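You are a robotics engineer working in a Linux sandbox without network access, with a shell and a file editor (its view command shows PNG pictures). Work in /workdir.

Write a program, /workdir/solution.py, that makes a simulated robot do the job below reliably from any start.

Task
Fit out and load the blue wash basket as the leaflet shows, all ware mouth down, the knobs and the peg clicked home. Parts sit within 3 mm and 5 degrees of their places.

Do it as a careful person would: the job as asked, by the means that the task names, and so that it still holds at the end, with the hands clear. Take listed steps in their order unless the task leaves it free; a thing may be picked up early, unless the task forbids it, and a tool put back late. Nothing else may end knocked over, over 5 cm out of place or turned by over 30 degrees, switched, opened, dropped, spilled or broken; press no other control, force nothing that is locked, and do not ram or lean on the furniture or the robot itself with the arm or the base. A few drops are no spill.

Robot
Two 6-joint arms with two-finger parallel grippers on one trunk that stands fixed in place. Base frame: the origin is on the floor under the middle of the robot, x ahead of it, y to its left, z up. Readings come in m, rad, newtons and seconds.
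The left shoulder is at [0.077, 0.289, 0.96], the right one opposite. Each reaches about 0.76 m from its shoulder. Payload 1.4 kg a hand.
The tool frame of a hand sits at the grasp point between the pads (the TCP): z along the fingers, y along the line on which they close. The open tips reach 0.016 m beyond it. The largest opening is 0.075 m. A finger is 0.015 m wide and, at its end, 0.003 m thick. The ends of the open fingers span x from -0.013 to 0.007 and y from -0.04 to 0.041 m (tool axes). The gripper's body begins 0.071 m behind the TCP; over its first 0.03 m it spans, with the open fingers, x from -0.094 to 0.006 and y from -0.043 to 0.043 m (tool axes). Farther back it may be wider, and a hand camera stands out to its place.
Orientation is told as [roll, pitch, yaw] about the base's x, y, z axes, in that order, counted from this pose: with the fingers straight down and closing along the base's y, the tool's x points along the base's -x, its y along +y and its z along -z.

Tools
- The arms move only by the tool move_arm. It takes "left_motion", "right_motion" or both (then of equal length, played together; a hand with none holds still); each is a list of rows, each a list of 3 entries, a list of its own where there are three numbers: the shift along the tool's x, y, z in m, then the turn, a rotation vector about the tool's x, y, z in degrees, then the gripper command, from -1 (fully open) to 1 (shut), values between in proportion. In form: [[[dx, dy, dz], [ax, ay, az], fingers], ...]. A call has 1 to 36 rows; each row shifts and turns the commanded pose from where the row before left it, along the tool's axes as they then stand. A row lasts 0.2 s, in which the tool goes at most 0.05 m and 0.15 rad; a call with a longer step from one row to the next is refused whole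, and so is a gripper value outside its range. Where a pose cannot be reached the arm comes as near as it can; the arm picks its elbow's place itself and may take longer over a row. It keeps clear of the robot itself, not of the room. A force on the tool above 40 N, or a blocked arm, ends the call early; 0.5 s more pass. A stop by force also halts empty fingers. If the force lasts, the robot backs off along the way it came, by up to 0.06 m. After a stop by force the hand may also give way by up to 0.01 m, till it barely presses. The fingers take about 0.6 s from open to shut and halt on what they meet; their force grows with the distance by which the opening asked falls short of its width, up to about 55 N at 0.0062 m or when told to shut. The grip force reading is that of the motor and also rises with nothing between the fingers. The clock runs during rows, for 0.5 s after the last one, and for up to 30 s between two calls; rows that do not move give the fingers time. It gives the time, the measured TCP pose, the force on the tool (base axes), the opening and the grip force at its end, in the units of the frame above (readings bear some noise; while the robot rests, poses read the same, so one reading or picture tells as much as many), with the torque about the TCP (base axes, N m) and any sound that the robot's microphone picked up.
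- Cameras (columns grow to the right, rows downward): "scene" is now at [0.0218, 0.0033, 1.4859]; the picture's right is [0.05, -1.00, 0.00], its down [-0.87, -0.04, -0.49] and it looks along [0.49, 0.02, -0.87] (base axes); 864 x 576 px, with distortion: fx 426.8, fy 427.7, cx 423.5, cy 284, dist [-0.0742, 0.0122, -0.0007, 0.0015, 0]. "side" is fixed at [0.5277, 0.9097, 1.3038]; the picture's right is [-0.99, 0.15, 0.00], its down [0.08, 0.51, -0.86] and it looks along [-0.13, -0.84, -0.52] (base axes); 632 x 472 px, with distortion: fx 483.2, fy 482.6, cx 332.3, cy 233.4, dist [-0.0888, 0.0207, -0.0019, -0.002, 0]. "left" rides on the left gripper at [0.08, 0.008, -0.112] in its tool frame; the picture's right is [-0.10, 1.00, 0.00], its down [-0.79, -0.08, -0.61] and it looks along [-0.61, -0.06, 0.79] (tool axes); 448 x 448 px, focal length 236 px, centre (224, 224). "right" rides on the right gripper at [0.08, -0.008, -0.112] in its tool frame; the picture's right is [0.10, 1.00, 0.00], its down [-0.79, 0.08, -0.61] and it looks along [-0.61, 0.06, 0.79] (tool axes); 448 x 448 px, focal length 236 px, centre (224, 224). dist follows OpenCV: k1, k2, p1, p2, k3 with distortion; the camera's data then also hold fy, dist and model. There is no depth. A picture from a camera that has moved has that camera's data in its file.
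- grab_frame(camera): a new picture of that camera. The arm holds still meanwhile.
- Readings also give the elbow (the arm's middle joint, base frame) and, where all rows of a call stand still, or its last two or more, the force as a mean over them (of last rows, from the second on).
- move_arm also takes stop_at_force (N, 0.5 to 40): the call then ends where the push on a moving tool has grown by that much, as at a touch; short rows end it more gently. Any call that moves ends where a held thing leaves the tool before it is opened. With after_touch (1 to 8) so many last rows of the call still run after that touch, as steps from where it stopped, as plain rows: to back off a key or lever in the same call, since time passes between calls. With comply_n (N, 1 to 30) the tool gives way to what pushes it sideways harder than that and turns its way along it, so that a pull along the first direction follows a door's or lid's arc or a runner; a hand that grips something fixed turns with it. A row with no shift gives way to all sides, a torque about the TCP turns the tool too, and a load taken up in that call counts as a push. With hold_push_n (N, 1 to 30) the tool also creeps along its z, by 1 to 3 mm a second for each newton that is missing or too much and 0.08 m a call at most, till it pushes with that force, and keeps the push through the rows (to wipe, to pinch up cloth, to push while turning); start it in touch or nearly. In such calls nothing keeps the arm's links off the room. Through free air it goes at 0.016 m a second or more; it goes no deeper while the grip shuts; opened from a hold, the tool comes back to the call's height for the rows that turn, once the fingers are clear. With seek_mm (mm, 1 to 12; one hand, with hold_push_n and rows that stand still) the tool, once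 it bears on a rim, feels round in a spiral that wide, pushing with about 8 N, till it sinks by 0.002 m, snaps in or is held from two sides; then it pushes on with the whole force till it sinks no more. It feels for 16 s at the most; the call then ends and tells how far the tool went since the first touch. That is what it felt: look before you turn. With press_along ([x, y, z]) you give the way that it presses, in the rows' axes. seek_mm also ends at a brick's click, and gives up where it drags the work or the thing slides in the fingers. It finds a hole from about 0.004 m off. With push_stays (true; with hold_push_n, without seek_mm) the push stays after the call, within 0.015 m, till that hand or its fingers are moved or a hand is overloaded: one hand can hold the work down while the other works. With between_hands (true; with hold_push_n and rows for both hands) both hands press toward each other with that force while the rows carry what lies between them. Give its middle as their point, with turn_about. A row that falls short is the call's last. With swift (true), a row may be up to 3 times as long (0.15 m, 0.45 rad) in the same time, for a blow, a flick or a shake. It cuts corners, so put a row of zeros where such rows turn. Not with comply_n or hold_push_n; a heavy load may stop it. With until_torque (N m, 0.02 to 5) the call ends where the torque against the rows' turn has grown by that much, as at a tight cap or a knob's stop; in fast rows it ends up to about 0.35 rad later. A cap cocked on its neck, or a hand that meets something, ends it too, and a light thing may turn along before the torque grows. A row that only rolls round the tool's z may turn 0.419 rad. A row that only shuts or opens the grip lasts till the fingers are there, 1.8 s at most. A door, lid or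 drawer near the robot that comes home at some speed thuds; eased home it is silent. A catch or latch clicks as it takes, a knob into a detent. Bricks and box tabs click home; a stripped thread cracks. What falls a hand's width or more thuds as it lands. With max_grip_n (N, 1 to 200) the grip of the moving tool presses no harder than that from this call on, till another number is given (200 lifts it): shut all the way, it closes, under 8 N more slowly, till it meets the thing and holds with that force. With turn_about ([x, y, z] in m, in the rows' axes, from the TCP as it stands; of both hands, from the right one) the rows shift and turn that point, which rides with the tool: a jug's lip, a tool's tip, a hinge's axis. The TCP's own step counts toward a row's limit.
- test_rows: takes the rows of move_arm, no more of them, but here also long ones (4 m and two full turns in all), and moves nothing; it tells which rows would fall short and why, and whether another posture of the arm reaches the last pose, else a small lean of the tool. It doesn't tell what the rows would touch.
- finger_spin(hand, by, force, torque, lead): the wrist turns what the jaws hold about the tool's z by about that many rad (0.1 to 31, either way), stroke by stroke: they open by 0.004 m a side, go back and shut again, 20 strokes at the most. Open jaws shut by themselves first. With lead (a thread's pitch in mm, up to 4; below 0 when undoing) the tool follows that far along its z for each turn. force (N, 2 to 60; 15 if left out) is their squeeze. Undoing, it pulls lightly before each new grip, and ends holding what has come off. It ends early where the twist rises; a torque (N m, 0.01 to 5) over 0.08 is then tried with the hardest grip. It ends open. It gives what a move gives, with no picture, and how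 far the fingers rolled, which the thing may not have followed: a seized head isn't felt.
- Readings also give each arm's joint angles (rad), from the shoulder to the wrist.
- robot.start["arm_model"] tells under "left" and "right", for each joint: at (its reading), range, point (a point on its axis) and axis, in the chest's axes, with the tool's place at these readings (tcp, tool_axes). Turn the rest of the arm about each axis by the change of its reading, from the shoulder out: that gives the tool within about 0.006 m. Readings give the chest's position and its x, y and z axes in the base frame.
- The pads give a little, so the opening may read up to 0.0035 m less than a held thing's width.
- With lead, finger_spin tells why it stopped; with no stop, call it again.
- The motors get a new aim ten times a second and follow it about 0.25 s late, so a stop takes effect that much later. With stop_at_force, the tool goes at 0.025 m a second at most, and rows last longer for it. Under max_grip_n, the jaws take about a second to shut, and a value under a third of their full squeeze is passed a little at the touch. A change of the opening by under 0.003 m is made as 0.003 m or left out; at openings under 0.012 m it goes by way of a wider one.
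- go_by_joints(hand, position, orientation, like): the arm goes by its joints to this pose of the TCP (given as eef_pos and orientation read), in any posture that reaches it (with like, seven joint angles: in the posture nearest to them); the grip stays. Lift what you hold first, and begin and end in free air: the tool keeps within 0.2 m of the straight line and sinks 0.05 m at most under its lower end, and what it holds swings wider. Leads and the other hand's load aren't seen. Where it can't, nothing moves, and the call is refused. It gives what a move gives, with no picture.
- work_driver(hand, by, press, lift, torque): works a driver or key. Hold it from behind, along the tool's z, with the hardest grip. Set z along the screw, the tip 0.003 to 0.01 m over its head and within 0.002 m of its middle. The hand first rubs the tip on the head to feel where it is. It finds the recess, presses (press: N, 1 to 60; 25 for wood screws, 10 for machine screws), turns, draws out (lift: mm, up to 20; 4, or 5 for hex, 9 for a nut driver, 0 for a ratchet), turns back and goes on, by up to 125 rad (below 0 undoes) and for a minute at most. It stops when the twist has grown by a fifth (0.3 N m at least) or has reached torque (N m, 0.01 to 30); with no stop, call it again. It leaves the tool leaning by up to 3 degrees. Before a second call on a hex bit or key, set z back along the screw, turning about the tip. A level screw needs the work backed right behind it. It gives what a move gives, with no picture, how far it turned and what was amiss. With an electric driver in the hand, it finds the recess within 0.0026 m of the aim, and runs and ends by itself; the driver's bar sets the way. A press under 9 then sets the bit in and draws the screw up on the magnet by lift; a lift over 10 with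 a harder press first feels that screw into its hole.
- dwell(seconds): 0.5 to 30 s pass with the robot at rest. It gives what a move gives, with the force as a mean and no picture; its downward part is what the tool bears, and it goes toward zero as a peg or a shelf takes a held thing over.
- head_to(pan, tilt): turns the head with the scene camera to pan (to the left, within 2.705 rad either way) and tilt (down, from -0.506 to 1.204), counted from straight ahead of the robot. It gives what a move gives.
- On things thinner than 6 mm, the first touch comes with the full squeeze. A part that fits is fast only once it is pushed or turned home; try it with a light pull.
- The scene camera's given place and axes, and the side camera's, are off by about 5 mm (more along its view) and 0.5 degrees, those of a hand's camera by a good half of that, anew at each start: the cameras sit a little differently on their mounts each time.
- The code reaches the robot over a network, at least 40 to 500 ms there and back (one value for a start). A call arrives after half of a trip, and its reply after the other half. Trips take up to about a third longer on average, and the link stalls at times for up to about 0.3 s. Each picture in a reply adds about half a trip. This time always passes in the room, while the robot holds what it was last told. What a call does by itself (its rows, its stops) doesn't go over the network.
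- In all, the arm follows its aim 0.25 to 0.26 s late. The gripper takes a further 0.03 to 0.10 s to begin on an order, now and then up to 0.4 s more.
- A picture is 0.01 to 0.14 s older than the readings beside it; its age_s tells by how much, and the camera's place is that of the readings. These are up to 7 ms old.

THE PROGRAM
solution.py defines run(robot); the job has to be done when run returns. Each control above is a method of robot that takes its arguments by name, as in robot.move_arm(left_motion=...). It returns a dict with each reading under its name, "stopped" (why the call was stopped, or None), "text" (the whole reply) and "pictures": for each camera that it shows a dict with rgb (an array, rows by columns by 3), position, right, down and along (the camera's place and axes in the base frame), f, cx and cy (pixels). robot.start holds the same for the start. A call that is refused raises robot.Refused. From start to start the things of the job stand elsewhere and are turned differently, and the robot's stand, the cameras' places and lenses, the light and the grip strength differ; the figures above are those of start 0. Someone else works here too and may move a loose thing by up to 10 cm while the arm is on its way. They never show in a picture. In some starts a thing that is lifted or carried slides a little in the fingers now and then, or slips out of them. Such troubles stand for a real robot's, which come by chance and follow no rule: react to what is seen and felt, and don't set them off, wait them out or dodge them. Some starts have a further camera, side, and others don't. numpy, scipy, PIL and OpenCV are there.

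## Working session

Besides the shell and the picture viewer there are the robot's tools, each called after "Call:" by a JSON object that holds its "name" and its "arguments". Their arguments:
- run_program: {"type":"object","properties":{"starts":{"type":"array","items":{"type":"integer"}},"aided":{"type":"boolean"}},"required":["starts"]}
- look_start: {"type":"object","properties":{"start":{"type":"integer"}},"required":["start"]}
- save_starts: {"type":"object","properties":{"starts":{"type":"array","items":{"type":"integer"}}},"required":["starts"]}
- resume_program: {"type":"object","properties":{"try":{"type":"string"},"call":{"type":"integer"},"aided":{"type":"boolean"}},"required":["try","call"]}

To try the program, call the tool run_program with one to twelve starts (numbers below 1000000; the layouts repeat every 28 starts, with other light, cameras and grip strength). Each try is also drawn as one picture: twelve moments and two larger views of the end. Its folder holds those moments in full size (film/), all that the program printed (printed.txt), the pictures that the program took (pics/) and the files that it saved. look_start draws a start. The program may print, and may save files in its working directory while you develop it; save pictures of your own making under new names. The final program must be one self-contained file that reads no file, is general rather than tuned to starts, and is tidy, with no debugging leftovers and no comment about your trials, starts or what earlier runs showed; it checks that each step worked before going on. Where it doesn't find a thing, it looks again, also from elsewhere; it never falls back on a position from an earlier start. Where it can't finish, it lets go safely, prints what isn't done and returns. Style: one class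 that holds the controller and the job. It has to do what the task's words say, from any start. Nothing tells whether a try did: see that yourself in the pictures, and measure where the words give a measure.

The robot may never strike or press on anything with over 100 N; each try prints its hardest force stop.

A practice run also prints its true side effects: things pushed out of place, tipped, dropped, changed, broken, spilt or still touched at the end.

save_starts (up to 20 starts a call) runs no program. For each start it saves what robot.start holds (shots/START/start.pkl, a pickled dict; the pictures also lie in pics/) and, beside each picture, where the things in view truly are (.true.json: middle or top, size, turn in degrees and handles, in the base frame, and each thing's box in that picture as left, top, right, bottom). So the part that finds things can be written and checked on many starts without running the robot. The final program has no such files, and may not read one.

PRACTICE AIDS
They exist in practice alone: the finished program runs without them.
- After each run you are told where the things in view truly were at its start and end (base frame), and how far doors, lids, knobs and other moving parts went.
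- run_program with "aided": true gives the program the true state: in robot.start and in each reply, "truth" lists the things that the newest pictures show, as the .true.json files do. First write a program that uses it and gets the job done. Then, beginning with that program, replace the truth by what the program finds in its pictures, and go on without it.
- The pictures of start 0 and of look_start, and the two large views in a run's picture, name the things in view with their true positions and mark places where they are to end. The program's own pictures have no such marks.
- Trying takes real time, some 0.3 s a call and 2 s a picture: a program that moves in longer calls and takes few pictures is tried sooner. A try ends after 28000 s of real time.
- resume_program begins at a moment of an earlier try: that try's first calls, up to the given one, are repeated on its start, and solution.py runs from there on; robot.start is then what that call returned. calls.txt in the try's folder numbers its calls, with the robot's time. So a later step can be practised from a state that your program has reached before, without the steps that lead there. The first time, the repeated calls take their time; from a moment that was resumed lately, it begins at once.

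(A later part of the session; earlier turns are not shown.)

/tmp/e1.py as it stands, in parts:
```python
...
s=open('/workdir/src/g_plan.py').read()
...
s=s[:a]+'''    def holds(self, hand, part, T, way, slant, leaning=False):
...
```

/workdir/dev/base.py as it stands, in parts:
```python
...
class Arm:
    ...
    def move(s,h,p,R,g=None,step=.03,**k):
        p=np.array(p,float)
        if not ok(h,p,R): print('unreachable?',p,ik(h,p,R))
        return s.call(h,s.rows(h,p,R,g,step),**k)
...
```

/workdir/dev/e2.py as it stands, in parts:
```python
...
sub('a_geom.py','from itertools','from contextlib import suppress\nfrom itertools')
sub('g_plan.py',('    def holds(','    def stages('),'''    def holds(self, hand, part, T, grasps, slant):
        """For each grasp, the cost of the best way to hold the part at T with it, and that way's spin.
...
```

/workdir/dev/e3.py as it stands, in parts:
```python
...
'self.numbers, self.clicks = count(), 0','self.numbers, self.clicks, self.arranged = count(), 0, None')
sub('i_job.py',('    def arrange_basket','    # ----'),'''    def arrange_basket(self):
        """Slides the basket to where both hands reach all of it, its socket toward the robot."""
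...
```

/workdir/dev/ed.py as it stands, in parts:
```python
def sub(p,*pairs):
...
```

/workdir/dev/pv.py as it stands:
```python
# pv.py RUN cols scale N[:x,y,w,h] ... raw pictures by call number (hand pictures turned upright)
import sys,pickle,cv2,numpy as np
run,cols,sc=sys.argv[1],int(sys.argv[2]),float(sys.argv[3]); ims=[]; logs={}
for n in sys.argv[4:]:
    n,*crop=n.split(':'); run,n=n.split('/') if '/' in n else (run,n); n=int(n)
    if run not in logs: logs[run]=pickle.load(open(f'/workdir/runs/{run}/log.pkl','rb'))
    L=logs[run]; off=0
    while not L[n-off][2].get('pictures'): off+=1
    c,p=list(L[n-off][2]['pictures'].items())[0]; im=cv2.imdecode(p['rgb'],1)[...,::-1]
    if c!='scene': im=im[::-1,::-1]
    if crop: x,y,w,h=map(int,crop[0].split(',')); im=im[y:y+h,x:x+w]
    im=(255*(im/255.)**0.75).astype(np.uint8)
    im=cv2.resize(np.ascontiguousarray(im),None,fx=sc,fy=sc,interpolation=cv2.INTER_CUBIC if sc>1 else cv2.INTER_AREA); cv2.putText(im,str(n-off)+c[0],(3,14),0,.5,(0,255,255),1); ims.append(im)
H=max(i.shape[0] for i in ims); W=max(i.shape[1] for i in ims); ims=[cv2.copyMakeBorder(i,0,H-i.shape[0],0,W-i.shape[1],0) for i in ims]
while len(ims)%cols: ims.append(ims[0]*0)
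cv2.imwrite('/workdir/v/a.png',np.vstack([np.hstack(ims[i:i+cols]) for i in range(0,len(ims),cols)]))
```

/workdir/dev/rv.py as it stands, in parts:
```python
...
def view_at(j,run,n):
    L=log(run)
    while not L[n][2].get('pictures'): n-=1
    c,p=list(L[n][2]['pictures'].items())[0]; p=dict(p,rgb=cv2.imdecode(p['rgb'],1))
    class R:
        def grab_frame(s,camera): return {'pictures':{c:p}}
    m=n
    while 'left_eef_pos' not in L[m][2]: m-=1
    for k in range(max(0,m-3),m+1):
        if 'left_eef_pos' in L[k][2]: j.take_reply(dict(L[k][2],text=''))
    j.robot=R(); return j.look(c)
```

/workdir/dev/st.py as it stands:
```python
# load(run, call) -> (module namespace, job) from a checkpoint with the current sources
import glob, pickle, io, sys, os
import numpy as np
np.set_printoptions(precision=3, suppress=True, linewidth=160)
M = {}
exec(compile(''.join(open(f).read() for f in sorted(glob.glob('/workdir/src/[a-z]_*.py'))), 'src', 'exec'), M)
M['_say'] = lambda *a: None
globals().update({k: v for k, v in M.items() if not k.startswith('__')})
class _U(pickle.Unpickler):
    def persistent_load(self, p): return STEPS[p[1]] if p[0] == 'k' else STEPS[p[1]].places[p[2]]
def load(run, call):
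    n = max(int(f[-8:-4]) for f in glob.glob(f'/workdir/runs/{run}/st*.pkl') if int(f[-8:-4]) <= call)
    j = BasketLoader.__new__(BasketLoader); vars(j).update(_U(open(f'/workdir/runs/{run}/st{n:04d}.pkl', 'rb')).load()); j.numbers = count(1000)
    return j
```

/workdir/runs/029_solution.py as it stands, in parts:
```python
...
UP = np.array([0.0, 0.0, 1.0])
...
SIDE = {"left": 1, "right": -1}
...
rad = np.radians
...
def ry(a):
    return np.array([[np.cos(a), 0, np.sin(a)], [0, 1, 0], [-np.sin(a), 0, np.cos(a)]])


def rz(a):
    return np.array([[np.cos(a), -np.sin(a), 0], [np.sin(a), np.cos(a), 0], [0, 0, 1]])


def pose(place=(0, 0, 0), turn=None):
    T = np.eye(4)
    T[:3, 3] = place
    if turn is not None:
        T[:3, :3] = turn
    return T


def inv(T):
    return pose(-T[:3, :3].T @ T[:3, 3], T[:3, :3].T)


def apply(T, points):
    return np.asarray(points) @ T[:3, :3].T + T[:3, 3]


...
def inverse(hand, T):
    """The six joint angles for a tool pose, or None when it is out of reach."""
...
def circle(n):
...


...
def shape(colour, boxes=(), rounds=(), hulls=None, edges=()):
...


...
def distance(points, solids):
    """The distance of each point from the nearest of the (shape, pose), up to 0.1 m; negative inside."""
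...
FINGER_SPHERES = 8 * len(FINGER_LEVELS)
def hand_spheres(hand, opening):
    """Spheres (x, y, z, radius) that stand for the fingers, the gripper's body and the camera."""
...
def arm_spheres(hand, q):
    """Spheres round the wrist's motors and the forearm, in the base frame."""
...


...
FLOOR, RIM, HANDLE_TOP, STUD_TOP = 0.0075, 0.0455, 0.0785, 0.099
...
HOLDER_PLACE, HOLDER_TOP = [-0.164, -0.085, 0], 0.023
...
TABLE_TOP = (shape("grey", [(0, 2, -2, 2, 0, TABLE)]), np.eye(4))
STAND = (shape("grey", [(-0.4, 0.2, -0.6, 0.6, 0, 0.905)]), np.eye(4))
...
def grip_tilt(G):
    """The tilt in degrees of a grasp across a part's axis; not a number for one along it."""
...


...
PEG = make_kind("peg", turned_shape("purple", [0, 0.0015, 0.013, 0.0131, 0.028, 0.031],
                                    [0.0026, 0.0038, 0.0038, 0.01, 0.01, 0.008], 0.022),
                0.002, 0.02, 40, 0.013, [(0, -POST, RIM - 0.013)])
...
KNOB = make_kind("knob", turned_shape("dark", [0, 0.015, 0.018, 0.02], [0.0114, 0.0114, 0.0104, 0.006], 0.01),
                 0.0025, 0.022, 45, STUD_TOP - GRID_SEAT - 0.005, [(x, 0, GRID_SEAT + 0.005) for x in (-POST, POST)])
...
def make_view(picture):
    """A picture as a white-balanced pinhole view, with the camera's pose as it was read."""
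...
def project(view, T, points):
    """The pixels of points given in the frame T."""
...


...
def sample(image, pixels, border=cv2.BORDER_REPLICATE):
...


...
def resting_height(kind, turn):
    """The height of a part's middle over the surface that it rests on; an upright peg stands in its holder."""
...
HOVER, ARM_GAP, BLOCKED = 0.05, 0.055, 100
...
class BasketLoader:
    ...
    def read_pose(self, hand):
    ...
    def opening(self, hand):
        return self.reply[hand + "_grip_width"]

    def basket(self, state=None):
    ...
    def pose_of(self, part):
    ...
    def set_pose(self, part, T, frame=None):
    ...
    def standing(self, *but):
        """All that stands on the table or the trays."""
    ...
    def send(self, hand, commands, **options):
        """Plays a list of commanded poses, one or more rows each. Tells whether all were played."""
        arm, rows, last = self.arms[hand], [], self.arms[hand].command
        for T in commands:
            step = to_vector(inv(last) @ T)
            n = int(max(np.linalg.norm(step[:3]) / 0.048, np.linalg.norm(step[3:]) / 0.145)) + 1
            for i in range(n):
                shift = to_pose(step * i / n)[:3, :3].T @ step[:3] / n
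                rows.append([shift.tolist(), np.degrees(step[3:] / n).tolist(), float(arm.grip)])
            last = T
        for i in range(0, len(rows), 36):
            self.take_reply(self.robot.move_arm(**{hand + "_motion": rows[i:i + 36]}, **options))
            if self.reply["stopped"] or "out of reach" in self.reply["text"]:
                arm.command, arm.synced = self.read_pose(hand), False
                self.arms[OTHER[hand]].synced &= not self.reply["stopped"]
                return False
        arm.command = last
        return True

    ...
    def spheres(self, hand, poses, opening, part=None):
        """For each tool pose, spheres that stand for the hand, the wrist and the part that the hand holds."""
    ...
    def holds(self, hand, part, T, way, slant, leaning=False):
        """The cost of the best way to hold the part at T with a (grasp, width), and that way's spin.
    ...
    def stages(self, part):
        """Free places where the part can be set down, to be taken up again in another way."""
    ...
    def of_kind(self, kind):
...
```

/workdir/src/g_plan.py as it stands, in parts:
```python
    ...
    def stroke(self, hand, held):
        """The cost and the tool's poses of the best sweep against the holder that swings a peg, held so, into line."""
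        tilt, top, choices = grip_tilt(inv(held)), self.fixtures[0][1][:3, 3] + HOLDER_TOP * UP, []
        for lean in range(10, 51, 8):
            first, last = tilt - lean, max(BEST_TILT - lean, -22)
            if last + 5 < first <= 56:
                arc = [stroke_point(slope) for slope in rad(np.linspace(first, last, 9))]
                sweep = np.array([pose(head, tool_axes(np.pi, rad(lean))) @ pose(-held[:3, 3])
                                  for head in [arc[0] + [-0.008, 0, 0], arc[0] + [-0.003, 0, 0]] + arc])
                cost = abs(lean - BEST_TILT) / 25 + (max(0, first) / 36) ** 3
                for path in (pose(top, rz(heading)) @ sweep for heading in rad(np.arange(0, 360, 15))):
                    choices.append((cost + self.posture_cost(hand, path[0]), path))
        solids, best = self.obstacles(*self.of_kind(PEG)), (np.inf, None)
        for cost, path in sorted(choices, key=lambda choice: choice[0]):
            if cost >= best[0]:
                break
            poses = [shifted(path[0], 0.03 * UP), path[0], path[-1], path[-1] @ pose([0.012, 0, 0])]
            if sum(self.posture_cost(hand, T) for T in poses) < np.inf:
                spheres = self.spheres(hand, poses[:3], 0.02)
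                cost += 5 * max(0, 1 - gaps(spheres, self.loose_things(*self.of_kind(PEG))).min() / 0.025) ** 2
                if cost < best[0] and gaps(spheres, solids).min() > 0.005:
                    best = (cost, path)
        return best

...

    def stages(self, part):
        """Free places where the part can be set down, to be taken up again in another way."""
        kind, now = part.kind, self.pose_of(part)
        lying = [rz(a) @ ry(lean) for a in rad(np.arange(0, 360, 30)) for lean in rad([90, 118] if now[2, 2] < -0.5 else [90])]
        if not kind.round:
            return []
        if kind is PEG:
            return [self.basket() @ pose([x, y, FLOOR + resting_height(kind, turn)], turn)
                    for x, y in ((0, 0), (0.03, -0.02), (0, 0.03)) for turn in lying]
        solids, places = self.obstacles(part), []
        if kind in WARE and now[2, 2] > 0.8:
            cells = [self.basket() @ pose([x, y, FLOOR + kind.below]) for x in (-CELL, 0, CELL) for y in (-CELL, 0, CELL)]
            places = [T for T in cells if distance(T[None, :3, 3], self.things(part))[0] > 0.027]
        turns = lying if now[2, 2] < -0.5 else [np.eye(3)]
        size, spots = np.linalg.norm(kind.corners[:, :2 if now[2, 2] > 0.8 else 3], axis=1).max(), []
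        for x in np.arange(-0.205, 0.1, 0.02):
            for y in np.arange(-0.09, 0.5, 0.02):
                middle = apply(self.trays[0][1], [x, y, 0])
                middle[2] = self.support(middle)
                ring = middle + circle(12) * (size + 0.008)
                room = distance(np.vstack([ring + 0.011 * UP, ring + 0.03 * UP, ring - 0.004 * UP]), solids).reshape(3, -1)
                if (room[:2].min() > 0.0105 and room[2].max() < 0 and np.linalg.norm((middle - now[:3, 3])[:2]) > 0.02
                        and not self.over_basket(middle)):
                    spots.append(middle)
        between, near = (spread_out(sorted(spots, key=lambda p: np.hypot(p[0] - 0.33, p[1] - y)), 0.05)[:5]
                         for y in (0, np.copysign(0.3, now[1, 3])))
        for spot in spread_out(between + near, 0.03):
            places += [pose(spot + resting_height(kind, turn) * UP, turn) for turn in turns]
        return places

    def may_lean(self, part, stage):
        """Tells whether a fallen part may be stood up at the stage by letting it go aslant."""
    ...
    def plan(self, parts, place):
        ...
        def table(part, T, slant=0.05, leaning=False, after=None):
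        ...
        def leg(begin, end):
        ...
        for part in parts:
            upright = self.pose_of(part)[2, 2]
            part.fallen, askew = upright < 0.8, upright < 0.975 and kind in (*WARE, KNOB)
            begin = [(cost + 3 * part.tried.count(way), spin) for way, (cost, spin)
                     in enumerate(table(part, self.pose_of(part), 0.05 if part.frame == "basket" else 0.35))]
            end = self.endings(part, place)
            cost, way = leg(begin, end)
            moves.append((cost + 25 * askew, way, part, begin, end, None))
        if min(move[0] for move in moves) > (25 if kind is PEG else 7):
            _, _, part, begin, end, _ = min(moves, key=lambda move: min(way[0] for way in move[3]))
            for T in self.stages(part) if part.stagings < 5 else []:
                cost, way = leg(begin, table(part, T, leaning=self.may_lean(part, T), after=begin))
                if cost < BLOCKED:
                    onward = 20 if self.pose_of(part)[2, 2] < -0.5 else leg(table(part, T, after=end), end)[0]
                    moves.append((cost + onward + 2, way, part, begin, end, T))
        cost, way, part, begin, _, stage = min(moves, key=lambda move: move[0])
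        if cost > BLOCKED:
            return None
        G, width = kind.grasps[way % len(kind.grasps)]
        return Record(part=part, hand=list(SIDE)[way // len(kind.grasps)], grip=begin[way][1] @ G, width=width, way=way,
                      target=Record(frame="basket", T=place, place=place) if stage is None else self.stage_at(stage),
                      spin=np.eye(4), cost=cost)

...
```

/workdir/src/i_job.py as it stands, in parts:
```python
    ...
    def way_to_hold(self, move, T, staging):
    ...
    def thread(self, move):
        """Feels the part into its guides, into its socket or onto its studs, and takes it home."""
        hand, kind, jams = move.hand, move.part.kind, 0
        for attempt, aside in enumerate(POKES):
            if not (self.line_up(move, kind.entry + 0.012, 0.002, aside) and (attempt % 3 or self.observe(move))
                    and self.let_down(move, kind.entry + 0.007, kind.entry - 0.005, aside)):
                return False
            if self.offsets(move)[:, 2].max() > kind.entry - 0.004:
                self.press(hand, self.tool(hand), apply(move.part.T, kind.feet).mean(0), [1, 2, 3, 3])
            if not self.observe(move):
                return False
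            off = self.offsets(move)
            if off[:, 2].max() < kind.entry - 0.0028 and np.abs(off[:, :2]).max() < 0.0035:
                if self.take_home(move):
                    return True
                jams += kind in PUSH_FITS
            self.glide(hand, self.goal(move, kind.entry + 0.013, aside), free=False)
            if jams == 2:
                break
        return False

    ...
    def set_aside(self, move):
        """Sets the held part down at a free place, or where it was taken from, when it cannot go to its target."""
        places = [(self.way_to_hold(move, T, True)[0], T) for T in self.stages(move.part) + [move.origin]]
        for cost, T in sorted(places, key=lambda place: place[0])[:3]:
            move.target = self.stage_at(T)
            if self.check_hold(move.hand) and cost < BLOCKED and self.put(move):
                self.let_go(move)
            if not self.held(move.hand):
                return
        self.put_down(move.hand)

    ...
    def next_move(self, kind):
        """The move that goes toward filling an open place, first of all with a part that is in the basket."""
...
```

```bash
cd /workdir; for r in runs/02[4-9]_start*; do awk -v r=${r#runs/} '/PLAN peg/{on=1; s=s" |"} /STEP peg/{on=0} on&&/Push 3 /{p=1} on&&/ C True/{c=1} on&&/Push 2[29]|Push 36/{s=s" H"} on&&/snap/{s=s"!"} on&&/ O True/{ if(c){gsub(/[][,]/,""); s=s sprintf(" (%.0f,%.0f,%.1f%s)",$4,$5,$6,p?"p":"")} c=0;p=0} END{if(s!="")print r,s}' $r/dbg.txt; done | cut -c1-520; python3 dev/pv.py 029_start260 6 2 221:169,170,110,130 222:150,150,150,150 233:169,170,110,130 234:150,150,150,150  243:169,170,110,130 244:150,150,150,150
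```

```text
024_start112  | | (0,-2,27.6) (-0,-0,10.2p) (-1,-1,10.4p) (-1,-1,10.0p)! H
024_start119  | (-0,1,9.3p)! H
024_start121  | | (-1,-0,27.3) (-0,1,9.8p)! H
024_start124  | (-0,1,10.2p) (0,1,9.7p)! H
025_start140  | | (-0,3,24.8) (-0,1,9.7p)! H
025_start143  | | (-1,1,29.0) (-0,0,10.4p) (-0,0,7.8p)! H
025_start146  |
028_start230  | (0,0,10.8p) (0,-0,11.3p) (1,0,9.9p)! H
028_start231  | | | | | (-0,1,10.1p)! H
028_start233  | | (-2,1,26.4) (-0,0,9.5p)! H
028_start234  | | | (-0,-2,26.0) (-0,0,9.6p)! H
029_start252  | | | (-1,-1,28.1) (-1,-3,12.0p) (-0,-1,10.6p) (-0,-1,10.3p) (0,-1,11.0p) (-0,-0,10.7p) (-0,0,9.4p)! H
029_start253  | (-1,-0,11.2p) (-2,-0,11.6p) (2,-2,15.1p) (-3,0,24.2p) (3,4,16.0p) (-3,-1,13.0p) (-6,-2,21.1p) (2,-1,23.0p) (6,-0,21.9p) (5,4,22.4p) (2,4,22.7p) (-0,4,21.9p) (-4,1,23.2p) (-6,-2,19.1p) (-3,-1,23.2p) (-0,-4,21.8p) (4,-2,21.3p) (4,-3,21.9p) | (0,2,27.3) (0,0,9.7p)! H
029_start254  | | | (-2,2,23.6) | (-1,1,27.6) | | (-2,-0,26.8) (-0,0,10.7p) (-0,-0,9.4p)! H
029_start255  | | (3,-1,11.1p) (-1,-0,13.1p) (4,0,11.2p) (0,1,14.2p) (-2,1,13.6p) (-7,-0,14.6p) (-2,-3,14.0p) (-0,-4,15.0p) (2,-2,15.2p) (3,3,14.0p) (-0,0,10.4p) (-2,1,12.7p) (-1,3,14.0p) (-5,-2,13.9p) (-4,-4,13.9p) (-2,-6,13.8p) (-0,-6,13.6p) (1,-4,13.7p) | (-1,0,10.6p) (2,3,9.2p)! H
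029_start256  | | | (-1,2,28.6) | (-1,-1,27.6) (0,0,9.8p)! H
029_start257  | | | (-0,-0,32.8) | (1,-2,28.5) | (1,-0,24.6) | (1,1,24.8) | (-0,2,26.4) | | (-4,-1,26.4) | (-1,2,29.1) | (1,1,23.1)
029_start260  | | | (-0,-1,24.9) | (-3,0,27.9) (-0,-1,11.4p) (0,0,10.5p) (-0,0,10.4p) (-1,1,12.4p) (-1,1,12.3p) (-3,0,12.7p) (-2,-4,13.4p) (-3,-8,13.6p) (5,0,14.0p) (3,2,13.5p) (0,3,14.2p) (-0,-0,10.5p) (-1,2,12.6p) (-7,-3,13.7p) (-3,-2,13.7p) (0,0,9.6p)! H
029_start263  | (-0,0,10.4p) (-0,-0,9.6p)! H
029_start264  | (1,-5,13.4p) (0,-0,9.8p)! H
029_start265  | | | | (1,2,25.7) | (-1,1,24.6) (2,-2,12.5p) (0,0,6.5p)! H
029_start266  | | (-2,2,26.1) (-1,-0,11.4p) (0,-0,9.8p)! H
029_start267  | | (-1,-1,12.2p) (-0,0,10.3p) (-0,0,10.2p)! H
```

View /workdir/v/a.png

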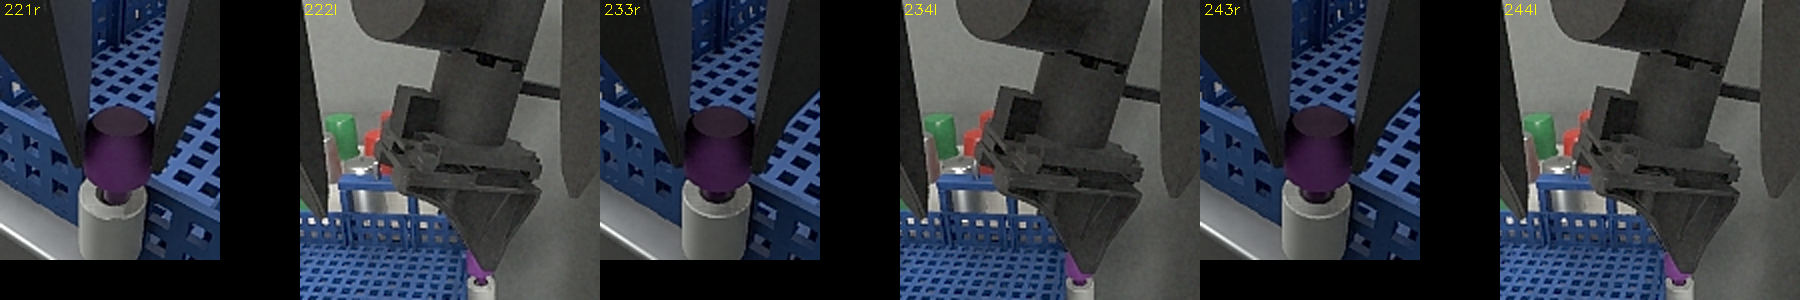

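```bash
cd /workdir; for r in runs/02[4-9]_start*; do awk -v r=${r#runs/} '/PLAN knob/{on=1; s=s" |"} /STEP knob/{on=0} on&&/Push 3 /{p=1} on&&/ C True/{c=1} on&&/Push 2[29]|Push 36/{s=s" H"} on&&/snap/{s=s"!"} on&&/ O True/{ gsub(/[][,]/,""); if(c&&$6<21){ s=s sprintf(" (%.0f,%.0f,%.1f%s)",$4,$5,$6,p?"p":"")} c=0;p=0} END{if(s!="")print r,s}' $r/dbg.txt; done | cut -c1-420; for r in runs/02[4-9]_start*; do awk -v r=${r#runs/} '/PLAN grid/{on=1; s=s" |"} /STEP grid/{on=0} on&&/Push 3 /{p=1} on&&/ C True/{c=1} on&&/ O True/{ gsub(/[][,]/,""); if(c){ s=s sprintf(" (%.1f,%.1f%s)",$6,$9,p?"p":"")} c=0;p=0} END{if(s!="")print r,s}' $r/dbg.txt; done | cut -c1-220
```

```text
024_start112  | (0,1,9.1)! H
024_start119  | (-1,0,13.5p)! H | (-2,-1,15.6p) (-0,-0,10.8)! H
024_start121  | | | (0,1,10.0)! H | | (-1,-0,12.7p)! H
024_start124  | | (-1,0,10.3)! H
025_start140  | (1,-1,8.5)! H | (-1,-0,5.2p)! H
025_start143  | | (-1,0,4.5p)! H | (-1,-0,8.2)! H
025_start146  | (-0,3,12.5p) (0,1,10.2p)! H | (-2,-2,8.8p) H H H (-2,-2,8.2p) H H (-2,-2,8.0p) H H (-2,-1,7.1p) H H (-1,-1,7.8p) H H (-12,-6,13.4p) | (-0,-0,5.8p)! H
025_start150  | (0,0,9.6)! H | (-2,-0,3.6p)! H
028_start230  | (0,-0,9.9)! H | | | (-2,-3,15.1p) (-1,-1,5.1p)! H
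028_start231  | (2,-1,8.6)! H | | (0,0,4.5p)! H
028_start233  | (-1,0,7.8)! H | | (-1,-1,11.1p)! H
028_start234  | (0,-0,8.5)! H | (-1,-1,7.6)! H
029_start252  | (1,-1,9.0)! H | | (-0,-0,7.9)! H
029_start253  | (1,0,6.7)! H | | (-1,-1,4.4p)! H
029_start254  | (0,-0,7.9)! H | (-1,-1,2.7p)! H
029_start255  | | (-0,0,3.0p)! H | | (0,-0,9.2)! H
029_start256  | | | (1,-0,8.0)! H | (-1,-1,9.2)! H
029_start260  | (-0,-1,9.9p)! H | (-2,-1,10.5p)! H
029_start263  | (-0,0,7.5)! H | (-1,-0,6.9)! H
029_start264  | (-0,0,4.4p)! H | | (-0,-0,2.8p)! H
029_start265  | | (-0,-0,8.2)! H
029_start266  | | (-0,-0,8.3)! H | (-2,-2,13.3p) (-1,-0,9.0)! H
029_start267  | | (-3,-1,14.3p) (-2,-0,13.7p) (0,0,7.5p)! H | | (-0,-0,5.2p)! H
024_start112  | (21.5,22.9p) (21.8,21.0p) (10.6,13.0p)
024_start119  | | (14.6,16.1)
024_start121  | (13.9,16.3)
024_start124  | | (13.3,15.3)
025_start140  | | (2.1,6.7p)
025_start143  | (7.4,10.7p)
025_start146  | (11.4,8.5p)
025_start150  | (13.2,15.0)
028_start230  | (3.8,8.4p)
028_start231  | (13.1,14.2)
028_start233  | (7.9,12.7p)
028_start234  | (5.8,9.2p)
029_start252  | (16.6,18.6p) (18.5,21.6p) (10.4,13.8)
029_start253  | (18.1,18.8p) (19.3,20.6p) (3.5,8.6p)
029_start254  | (18.6,19.0p) (12.2,13.7)
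029_start255  | | (4.0,8.3p)
029_start256  | (16.4,17.6p) (12.6,13.4)
029_start257  | (10.8,13.6)
029_start260  | (12.8,13.6)
029_start263  | (10.2,11.0p)
029_start264  | | | (14.4,15.3)
029_start265  | (12.5,15.1)
029_start266  | (10.8,12.5)
029_start267  | (12.7,15.0)
```

```bash
cd /workdir; cat dev/ed.py; cd dev; cat > t2.py <<'EOF'
from st import *
j=load(sys.argv[1],int(sys.argv[2])); part=[p for p in j.of_kind(KNOB) if p.place is None][0]
T=j.pose_of(part); print(T, j.basket(), j.trays[0][1][:3,3])
for hand in SIDE:
    print(hand,[(round(grip_tilt(G)) if np.isfinite(grip_tilt(G)) else 'ax', round(j.holds(hand,part,T,(G,w),0.35)[0],1)) for G,w in KNOB.grasps if j.holds(hand,part,T,(G,w),0.35)[0]<np.inf])
st=j.stages(part); print(len(st)); print(np.array([s[:3,3] for s in st]))
EOF
export OMP_NUM_THREADS=1; python3 t2.py 029_start265 400; cd ..; python3 dev/pv.py 029_start265 2 0.9 50 52
```

```text
def sub(p,*pairs):
    p='/workdir/src/'+p; s=open(p).read()
    for a,b in zip(pairs[::2],pairs[1::2]):
        if isinstance(a,tuple):
            i=s.index(a[0]); k=s.index(a[1],i) if a[1] else len(s); s=s[:i]+b+s[k:]
        else:
            assert a in s,(p,a); s=s.replace(a,b)
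    open(p,'w').write(s)
[[ 0.015 -0.261 -0.965  0.253]
 [-0.079 -0.963  0.259 -0.055]
 [-0.997  0.072 -0.035  0.751]
 [ 0.     0.     0.     1.   ]] [[ 0.026  1.     0.     0.403]
 [-1.     0.026  0.     0.107]
 [ 0.     0.     1.     0.74 ]
 [ 0.     0.     0.     1.   ]] [ 0.469 -0.159  0.74 ]
left [(-105, np.float64(145.6)), (-90, np.float64(218.8)), (-75, np.float64(353.8)), (-60, np.float64(601.2)), (-52, np.float64(708.1)), (-46, np.float64(748.2)), (-40, np.float64(773.5)), (-30, np.float64(798.3)), ('ax', np.float64(137.4))]
right [(-135, np.float64(206.7)), (-120, np.float64(165.7)), (-105, np.float64(154.0)), (-90, np.float64(218.0)), (-75, np.float64(353.2)), (-60, np.float64(601.3)), (-52, np.float64(746.9)), (-46, np.float64(788.3)), (-40, np.float64(814.4)), (-30, np.float64(840.1)), (31, np.float64(1218.5)), (36, np.float64(989.4)), (40, np.float64(839.9)), (43, np.float64(758.0)), (46, np.float64(682.1)), (52, np.float64(556.4)), (56, np.float64(500.4)), (60, np.float64(483.9)), (64, np.float64(464.0)), (75, np.float64(395.0)), (90, np.float64(274.2)), (105, np.float64(175.9)), ('ax', np.float64(29.4))]
6
[[ 0.263  0.01   0.75 ]
 [ 0.324 -0.069  0.758]
 [ 0.263  0.07   0.75 ]
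 [ 0.324 -0.129  0.758]
 [ 0.263  0.15   0.75 ]
 [ 0.324 -0.189  0.758]]
```

View /workdir/v/a.png

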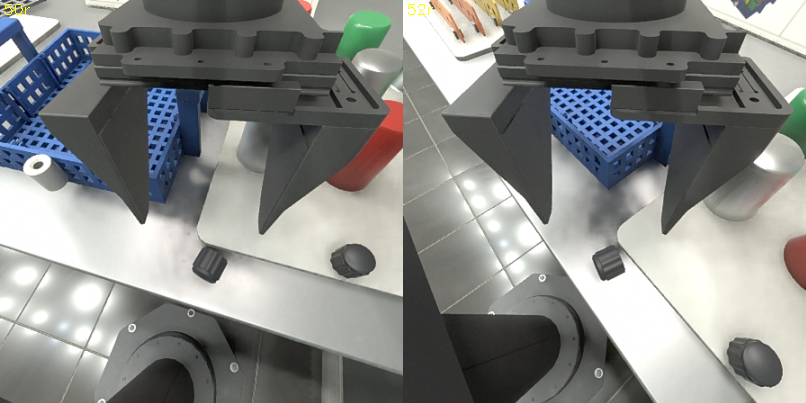

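```bash
cd /workdir; ls runs/029_start265/film | head -20; python3 -c "
import cv2,glob,numpy as np
fs=sorted(glob.glob('runs/029_start265/film/*'))
a=cv2.imread(fs[-1]); b=cv2.imread('start0/pics/000_side.png'); c=cv2.imread('start0/pics/000_scene.png')
h=420
ims=[cv2.resize(i,(int(i.shape[1]*h/i.shape[0]),h),interpolation=cv2.INTER_AREA) for i in (a,b,c)]
cv2.imwrite('v/a.png',np.hstack(ims))"
```

```text
00_0s.png
01_27s.png
02_61s.png
03_100s.png
04_134s.png
05_197s.png
06_270s.png
07_365s.png
08_453s.png
09_559s.png
10_728s.png
11_866s.png
```

View /workdir/v/a.png

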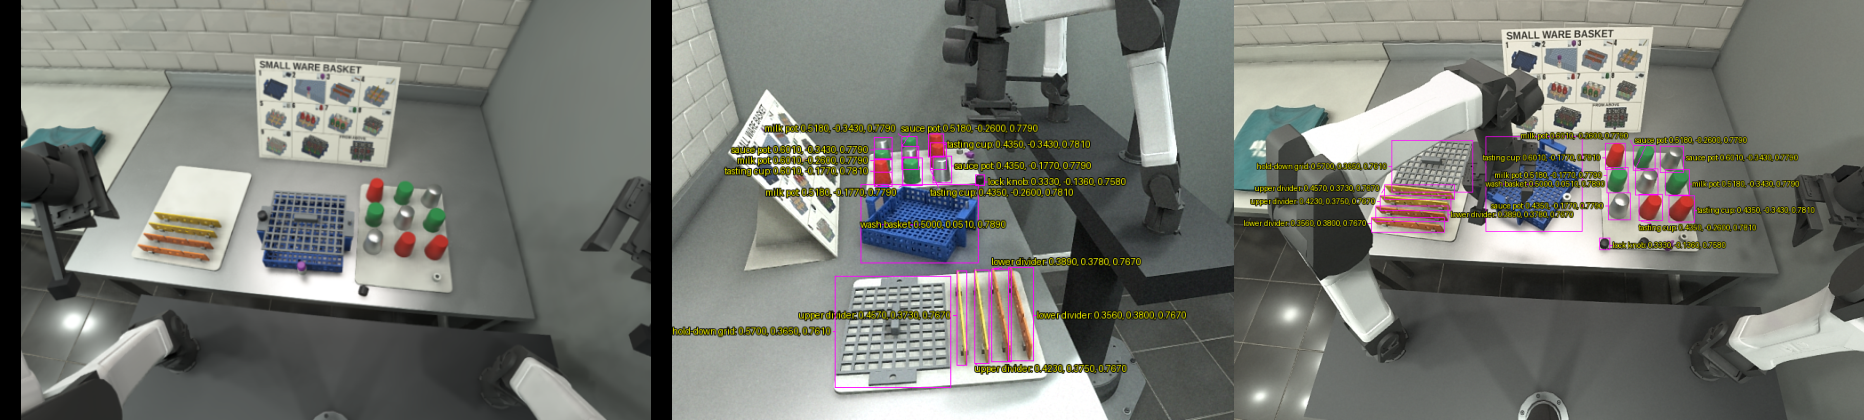

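```bash
cd /workdir/dev; cat > t3.py <<'EOF'
from st import *
import cv2, json
j=load('029_start265',400); part=[p for p in j.of_kind(KNOB) if p.place is None][0]
T=j.pose_of(part)
for G,w in KNOB.grasps[-2:]:
    c,spin=j.holds('right',part,T,(G,w),0.35)
    if spin is None: continue
    tool=T@spin@G; sp=j.spheres('right',[tool],w+KNOB.leeway)
    print(c,tool[:3,3],tool[:3,2],tool[:3,0])
    for name,g in (('stand',[STAND]),('bounds',j.bounds),('standing',j.standing(part)),('trays',j.trays),('table',[TABLE_TOP])):
        d=distance(sp[0,:,:3],g)-sp[0,:,3]; print(name,d.min(),d.argmin()-FINGER_SPHERES,sp[0,d.argmin()])
S=pickle.load(open(sorted(glob.glob('../shots/*/start.pkl'))[0],'rb'))
for f in sorted(glob.glob('../shots/*/start.pkl'))[:8]:
    S=pickle.load(open(f,'rb')); v=make_view(S['pictures']['scene']); g=cv2.GaussianBlur(v.rgb.mean(2),(0,0),1)
    out=[]
    for y in (-0.15,-0.08,0,0.08,0.15):
        xs=np.arange(0.15,0.24,0.001); p=project(v,np.eye(4),np.c_[xs,np.full(len(xs),y),np.full(len(xs),0.9)])
        s=sample(g,p); d=np.abs(np.diff(s)); out.append((round(xs[d.argmax()],3),round(float(d.max()),1)))
    print(f[-16:],out)
EOF
export OMP_NUM_THREADS=1; python3 t3.py | sed 's/np.float64//g'
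```

```text
29.401439988296463 [ 0.253 -0.055  0.76 ] [ 0.015 -0.079 -0.997] [-0.261 -0.963  0.072]
stand 0.006261017936270194 8 [ 0.222 -0.035  0.841  0.016]
bounds 0.006261017936270194 8 [ 0.222 -0.035  0.841  0.016]
standing 0.0017918921059035878 0 [0.304 0.022 0.838 0.016]
trays -0.001286542969770487 -187 [ 0.271 -0.063  0.745  0.001]
table 0.0026052700265878368 -191 [ 0.234 -0.054  0.744  0.001]
hots/0/start.pkl [((0.222), 37.3), ((0.223), 49.8), ((0.223), 43.5), ((0.223), 43.3), ((0.223), 40.4)]
hots/1/start.pkl [((0.215), 30.6), ((0.215), 38.6), ((0.216), 47.6), ((0.215), 44.3), ((0.215), 34.6)]
ots/10/start.pkl [((0.177), 26.2), ((0.177), 27.0), ((0.178), 46.8), ((0.178), 37.0), ((0.202), 41.5)]
ots/11/start.pkl [((0.151), 7.8), ((0.151), 6.1), ((0.151), 7.7), ((0.151), 9.3), ((0.151), 7.6)]
ots/12/start.pkl [((0.153), 5.8), ((0.153), 5.3), ((0.152), 7.6), ((0.153), 7.6), ((0.153), 6.9)]
ots/13/start.pkl [((0.174), 21.5), ((0.174), 26.8), ((0.174), 42.1), ((0.174), 32.9), ((0.174), 39.8)]
ots/14/start.pkl [((0.15), 7.6), ((0.15), 7.6), ((0.151), 8.2), ((0.152), 8.8), ((0.152), 6.0)]
ots/15/start.pkl [((0.231), 40.0), ((0.231), 45.5), ((0.23), 41.3), ((0.229), 31.9), ((0.229), 45.5)]
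```

```bash
cd /workdir/dev; cat > t3.py <<'EOF'
from st import *
import cv2
ims=[]
for n in (0,10,13,12):
    S=pickle.load(open(f'../shots/{n}/start.pkl','rb')); v=make_view(S['pictures']['scene']); im=(255*(v.rgb.clip(0,255)/255)**0.6).astype(np.uint8)[...,::-1].copy()
    for x,c in ((0.2,(0,0,255)),(0.17,(0,255,0))):
        for y in np.arange(-0.4,0.41,0.05):
            p=project(v,np.eye(4),np.array([x,y,0.9])); cv2.circle(im,tuple(int(round(a)) for a in p),1,c,-1)
    ims.append(im[300:480,130:730])
cv2.imwrite('../v/a.png',np.vstack([np.hstack(ims[:2]),np.hstack(ims[2:])]))
EOF
export OMP_NUM_THREADS=1; python3 t3.py
```

```text
(no output)
```

View /workdir/v/a.png

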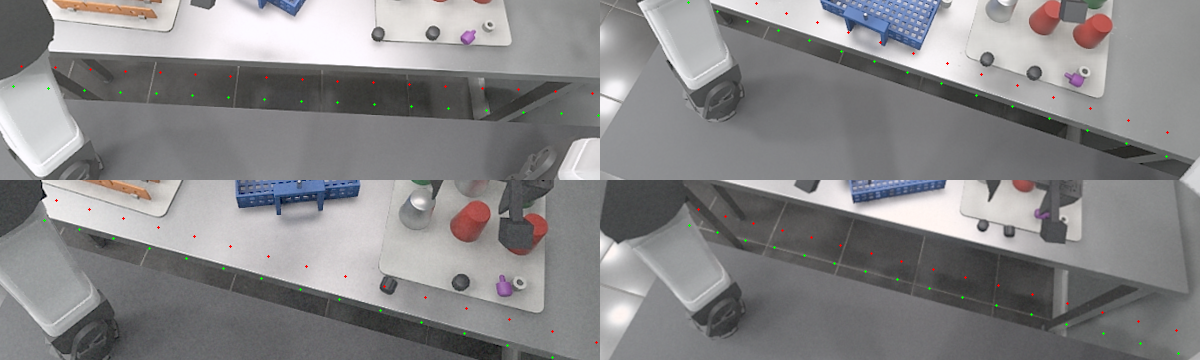

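```bash
cd /workdir/dev; grep -l "robot's body" ../runs/*/dbg.txt | wc -l; cat > t4.py <<'EOF'
from st import *
import os
PL=(shape("grey", [(-0.4, 0.15, -0.6, 0.6, 0.85, 0.9)]), np.eye(4))
j=load('029_start265',400); j.state[:18]=0
for a in j.arms.values(): a.local=np.eye(4); a.play=np.zeros(6)
res=[]
for f in sorted(glob.glob('../runs/0*/log.pkl')):
    if not os.path.exists(f[:-7]+'dbg.txt') or int(f[8:11])<15: continue
    L=pickle.load(open(f,'rb'))
    for n,(name,kw,r) in enumerate(L):
        if name!='move_arm': continue
        hand='left' if 'left_motion' in kw else 'right'
        body='body' in r['text']
        if not body and r[hand+'_eef_pos'][0]>0.33: continue
        j.reply=r; T=j.read_pose(hand); q=inverse(hand,T)
        if q is None: continue
        own=hand_spheres(hand,r[hand+'_grip_width']); sp=np.vstack([np.c_[apply(T,own[:,:3]),own[:,3]],arm_spheres(hand,q)])
        d=distance(sp[:,:3],[PL])-sp[:,3]
        if body: print(f[8:-8],n,hand,round(d.min(),3),d.argmin()-FINGER_SPHERES,sp[d.argmin()],T[:3,3],T[:3,2],r['text'][:150].replace('\n',' '))
        else: res.append((round(d.min(),3),f[8:-8],n,hand,int(d.argmin()-FINGER_SPHERES),sp[d.argmin()].round(3).tolist()))
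for x in sorted(res)[:8]: print(x)
EOF
export OMP_NUM_THREADS=1; timeout 550 python3 t4.py | cut -c1-260 | tail -30
```

```text
6
025_start140 68 left 0.045 17 [-0.008  0.358  1.16   0.055] [0.156 0.219 0.995] [ 0.46  -0.347 -0.817] clock: 162.2 left_eef_pos: [0.1561, 0.2194, 0.9948] left_orientation: [-0.038, -0.613, -0.581] left_wrist_force: [0.2, -0.1, 1.0] left_ft_torque: [0.0
025_start140 444 left 0.045 17 [0.043 0.313 1.169 0.055] [0.227 0.173 0.953] [ 0.473 -0.343 -0.812] clock: 790.8 left_eef_pos: [0.2267, 0.1726, 0.9525] left_orientation: [-0.038, -0.623, -0.563] left_wrist_force: [0.3, 0.4, 1.1] left_ft_torque: [-0.0
025_start140 549 left 0.045 17 [0.023 0.32  1.173 0.055] [0.217 0.211 0.975] [ 0.496 -0.268 -0.826] clock: 997.0 left_eef_pos: [0.2173, 0.2113, 0.975] left_orientation: [-0.041, -0.598, -0.422] left_wrist_force: [1.3, 0.1, 0.5] left_ft_torque: [-0.05
025_start140 551 left 0.045 17 [0.024 0.319 1.173 0.055] [0.218 0.213 0.974] [ 0.492 -0.266 -0.829] clock: 999.4 left_eef_pos: [0.218, 0.2128, 0.9738] left_orientation: [-0.04, -0.592, -0.424] left_wrist_force: [-0.5, -1.0, -0.2] left_ft_torque: [0.0
025_start140 581 left 0.045 17 [0.04  0.316 1.169 0.055] [0.215 0.168 0.957] [ 0.448 -0.369 -0.814] clock: 1057.8 left_eef_pos: [0.2154, 0.168, 0.9567] left_orientation: [-0.042, -0.618, -0.616] left_wrist_force: [-0.1, 0.6, 0.5] left_ft_torque: [-0.
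025_start150 435 left 0.045 17 [0.031 0.316 1.169 0.055] [0.223 0.216 0.957] [ 0.451 -0.287 -0.845] clock: 771.5 left_eef_pos: [0.2233, 0.2159, 0.9574] left_orientation: [0.084, -0.558, -0.724] left_wrist_force: [1.2, 0.3, -0.2] left_ft_torque: [0.0,
025_start150 548 left 0.045 17 [0.012 0.326 1.165 0.055] [0.191 0.231 0.963] [ 0.396 -0.29  -0.871] clock: 997.7 left_eef_pos: [0.191, 0.2307, 0.9632] left_orientation: [0.092, -0.506, -0.82] left_wrist_force: [1.2, 1.8, 0.1] left_ft_torque: [0.0, -0
028_start230 652 left 0.045 17 [0.036 0.311 1.166 0.055] [0.239 0.208 0.95 ] [ 0.472 -0.336 -0.815] clock: 1402.8 left_eef_pos: [0.2394, 0.2079, 0.9499] left_orientation: [0.009, -0.618, -0.634] left_wrist_force: [1.4, 0.8, 0.5] left_ft_torque: [0.02
028_start231 618 left 0.045 -185 [0.177 0.191 0.937 0.001] [0.201 0.223 0.955] [ 0.419 -0.351 -0.837] clock: 1255.0 left_eef_pos: [0.2014, 0.2228, 0.9552] left_orientation: [0.077, -0.574, -0.838] left_wrist_force: [0.0, 0.3, -0.1] left_ft_torque: [0.0
028_start234 578 left 0.045 17 [0.025 0.318 1.166 0.055] [0.229 0.209 0.963] [ 0.489 -0.328 -0.808] clock: 1198.8 left_eef_pos: [0.2287, 0.2094, 0.9629] left_orientation: [0.063, -0.627, -0.698] left_wrist_force: [1.1, -0.2, 1.4] left_ft_torque: [-0.
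028_start234 664 left 0.045 17 [-0.023  0.322  1.162  0.055] [0.198 0.265 1.   ] [ 0.604 -0.142 -0.784] clock: 1389.7 left_eef_pos: [0.1981, 0.2654, 1.0005] left_orientation: [0.002, -0.669, -0.235] left_wrist_force: [0.2, -1.1, 0.9] left_ft_torque: [-0.
028_start234 711 left 0.044 -185 [0.177 0.196 0.936 0.001] [0.201 0.228 0.955] [ 0.424 -0.323 -0.846] clock: 1468.5 left_eef_pos: [0.2009, 0.2284, 0.9546] left_orientation: [0.091, -0.555, -0.822] left_wrist_force: [0.3, 0.5, 0.8] left_ft_torque: [0.02
029_start267 223 left 0.045 17 [0.019 0.335 1.166 0.055] [0.208 0.184 0.982] [ 0.542 -0.336 -0.77 ] clock: 495.9 left_eef_pos: [0.2076, 0.1836, 0.9819] left_orientation: [-0.073, -0.688, -0.44] left_wrist_force: [0.2, 0.1, 0.5] left_ft_torque: [0.01,
(np.float64(0.02), '025_start140', 553, 'left', -185, [0.156, 0.082, 0.921, 0.001])
(np.float64(0.031), '016_start105', 135, 'right', 16, [0.207, -0.174, 0.958, 0.05])
(np.float64(0.031), '016_start93', 191, 'right', 16, [0.221, -0.169, 0.937, 0.05])
(np.float64(0.034), '016_start86', 91, 'right', 16, [0.222, -0.049, 0.943, 0.05])
(np.float64(0.034), '016_start97', 139, 'left', 16, [0.202, 0.246, 0.966, 0.05])
(np.float64(0.035), '016_start97', 135, 'left', 16, [0.203, 0.246, 0.966, 0.05])
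(np.float64(0.035), '016_start97', 138, 'left', 16, [0.203, 0.246, 0.966, 0.05])
(np.float64(0.035), '029_start267', 192, 'right', 15, [0.203, -0.278, 0.905, 0.018])
```

```bash
cd /workdir/dev; cp -r ../src src_c9; cat > e1.py <<'EOF'
from ed import sub
sub('g_plan.py',
'''    def stages(self, part):
        """Free places where the part can be set down, to be taken up again in another way."""
        kind, now = part.kind, self.pose_of(part)
        lying = [rz(a) @ ry(lean) for a in rad(np.arange(0, 360, 30)) for lean in rad([90, 118] if now[2, 2] < -0.5 else [90])]
        if not kind.round:
            return []
        if kind is PEG:
            return [self.basket() @ pose([x, y, FLOOR + resting_height(kind, turn)], turn)
                    for x, y in ((0, 0), (0.03, -0.02), (0, 0.03)) for turn in lying]
''','''    def stages(self, part, lying):
        """Free places where the part can be stood or laid down, to be taken up again in another way."""
        kind, now = part.kind, self.pose_of(part)
        leans = rad([90, 118] if now[2, 2] < -0.5 else [90])
        turns = [rz(a) @ ry(lean) for a in rad(np.arange(0, 360, 30)) for lean in leans] if lying else [np.eye(3)]
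        if not kind.round or kind is PEG and not lying:
            return []
        if kind is PEG:
            return [self.basket() @ pose([x, y, FLOOR + resting_height(kind, turn)], turn)
                    for x, y in ((0, 0), (0.03, -0.02), (0, 0.03)) for turn in turns]
''',
'''        turns = lying if now[2, 2] < -0.5 else [np.eye(3)]
''','',
('''        if min(move[0] for move in moves) > (25 if kind is PEG else 7):''','''        cost, way, part, begin, _, stage = min'''),
'''        _, _, part, begin, end, _ = min(moves, key=lambda move: min(way[0] for way in move[3]))
        for lying, bar in ((True, 25),) if kind is PEG else ((False, 7), (True, BLOCKED if part.fallen else np.inf)):
            if min(move[0] for move in moves) <= bar or part.stagings > 4:
                break
            if lying and kind is not PEG:
                end = [(20 if 50 < grip_tilt(G) < 70 else np.inf, None) for _, (G, _) in product(SIDE, kind.grasps)]
            for T in self.stages(part, lying):
                cost, way = leg(begin, table(part, T, leaning=self.may_lean(part, T), after=begin))
                if cost < min(BLOCKED, *(move[0] for move in moves)):
                    moves.append((cost + leg(table(part, T, after=end), end)[0] + 2, way, part, begin, end, T))
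''',
'''        tilt, top, choices = grip_tilt(inv(held)), self.fixtures[0][1][:3, 3] + HOLDER_TOP * UP, []
        for lean in range(10, 51, 8):
''','''        tilt, top, choices = grip_tilt(inv(held)), self.fixtures[0][1][:3, 3] + HOLDER_TOP * UP, []
        for lean in range(10, 51, 8) if SIDE[hand] * top[1] > -0.05 else ():
''',
'''        """The cost and the tool's poses of the best sweep against the holder that swings a peg, held so, into line."""
''','''        """The cost and the tool's poses of the best sweep against the holder that swings a peg, held so, into line.

        An arm that has to reach across to the holder sags too much for it.
        """
''')
sub('i_job.py',
'''        places = [(self.way_to_hold(move, T, True)[0], T) for T in self.stages(move.part) + [move.origin]]
''','''        stages = self.stages(move.part, move.part.kind is PEG or self.pose_of(move.part)[2, 2] < 0.5)
        places = [(self.way_to_hold(move, T, True)[0], T) for T in stages + [move.origin]]
''',
'''            if off[:, 2].max() < kind.entry - 0.0028 and np.abs(off[:, :2]).max() < 0.0035:
''','''            depth, astray = kind.entry - off[:, 2].max(), np.abs(off[:, :2]).max()
            if depth > 0.0028 and astray < 0.0035 or kind is PEG and depth > 0.0014 and astray < 0.0016:
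''')
EOF
python3 e1.py; sed -n '/def plan/,/def stage_at/p' ../src/g_plan.py; cat > t5.py <<'EOF'
from st import *
import time
def where(T): return (T[:3,3]*1e3).round(),(T[:3,2]*100).round()
def show(j,kind,steps=4):
    for _ in range(steps):
        t=time.time(); m=j.next_move(kind)
        if m is None: print('None'); return
        print(where(j.pose_of(m.part)),m.hand,'tilt %.0f cost %.0f'%(grip_tilt(m.grip),m.cost),'->',where(j.pose_of(m.target)),'place' if m.target.place is not None else '','t%.0f'%(time.time()-t))
        if m.target.place is not None: return
        j.set_pose(m.part,j.pose_of(m.target))
if __name__=='__main__':
    j=load('029_start265',400); show(j,KNOB)
    for run,n in (('029_start257',70),('029_start257',235),('029_start265',104),('029_start254',80),('029_start260',104)):
        j=load(run,n); 
        for p in j.parts: p.examined=True
        print(run,n); show(j,PEG)
EOF
export OMP_NUM_THREADS=1; python3 t5.py | sed 's/array//g'
```

```text
    def plan(self, parts, place):
        """The cheapest next move that brings one of the parts to the place, at once or by way of a stage."""
        def table(part, T, slant=0.05, leaning=False, after=None):
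            ways = enumerate(product(SIDE, kind.grasps))
            return [self.holds(hand, part, T, G, slant, leaning) if after is None or after[way][0] < BLOCKED
                    else (np.inf, None) for way, (hand, G) in ways]

        def leg(begin, end):
            costs = [a[0] + b[0] for a, b in zip(begin, end)]
            return min(costs), int(np.argmin(costs))

        kind, moves = parts[0].kind, []
        for part in parts:
            upright = self.pose_of(part)[2, 2]
            part.fallen, askew = upright < 0.8, upright < 0.975 and kind in (*WARE, KNOB)
            begin = [(cost + 3 * part.tried.count(way), spin) for way, (cost, spin)
                     in enumerate(table(part, self.pose_of(part), 0.05 if part.frame == "basket" else 0.35))]
            end = self.endings(part, place)
            cost, way = leg(begin, end)
            moves.append((cost + 25 * askew, way, part, begin, end, None))
        _, _, part, begin, end, _ = min(moves, key=lambda move: min(way[0] for way in move[3]))
        for lying, bar in ((True, 25),) if kind is PEG else ((False, 7), (True, BLOCKED if part.fallen else np.inf)):
            if min(move[0] for move in moves) <= bar or part.stagings > 4:
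                break
            if lying and kind is not PEG:
                end = [(20 if 50 < grip_tilt(G) < 70 else np.inf, None) for _, (G, _) in product(SIDE, kind.grasps)]
            for T in self.stages(part, lying):
                cost, way = leg(begin, table(part, T, leaning=self.may_lean(part, T), after=begin))
                if cost < min(BLOCKED, *(move[0] for move in moves)):
                    moves.append((cost + leg(table(part, T, after=end), end)[0] + 2, way, part, begin, end, T))
        cost, way, part, begin, _, stage = min(moves, key=lambda move: move[0])
        if cost > BLOCKED:
            return None
        G, width = kind.grasps[way % len(kind.grasps)]
        return Record(part=part, hand=list(SIDE)[way // len(kind.grasps)], grip=begin[way][1] @ G, width=width, way=way,
                      target=Record(frame="basket", T=place, place=place) if stage is None else self.stage_at(stage),
                      spin=np.eye(4), cost=cost)

    def stage_at(self, T):
None
029_start257 70
(([ 356., -222.,  764.]), ([  0.,   0., 100.])) right tilt 10 cost 2 -> (([326., 102., 794.]), ([  0.,   0., 100.])) place t3
029_start257 235
(([415.,  68., 761.]), ([-88., -48.,   1.])) left tilt -90 cost 13 -> (([416.,  68., 758.]), ([-86.,  51.,   0.]))  t10
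(([416.,  68., 758.]), ([-86.,  51.,   0.])) right tilt 75 cost 8 -> (([325.,  99., 794.]), ([  0.,   0., 100.])) place t3
029_start265 104
(([431., 108., 756.]), ([ 52., -86.,  -2.])) right tilt 90 cost 12 -> (([291., 104., 794.]), ([  0.,   0., 100.])) place t3
029_start254 80
(([435., 142., 772.]), ([  0.,   0., 100.])) left tilt -0 cost 1 -> (([324., 146., 794.]), ([  0.,   0., 100.])) place t4
029_start260 104
(([423.,  64., 758.]), ([-76., -44., -47.])) left tilt -90 cost 15 -> (([422.,  66., 758.]), ([-86.,  51.,   0.]))  t4
(([422.,  66., 758.]), ([-86.,  51.,   0.])) right tilt 75 cost 7 -> (([331.,  97., 794.]), ([  0.,   0., 100.])) place t3
```

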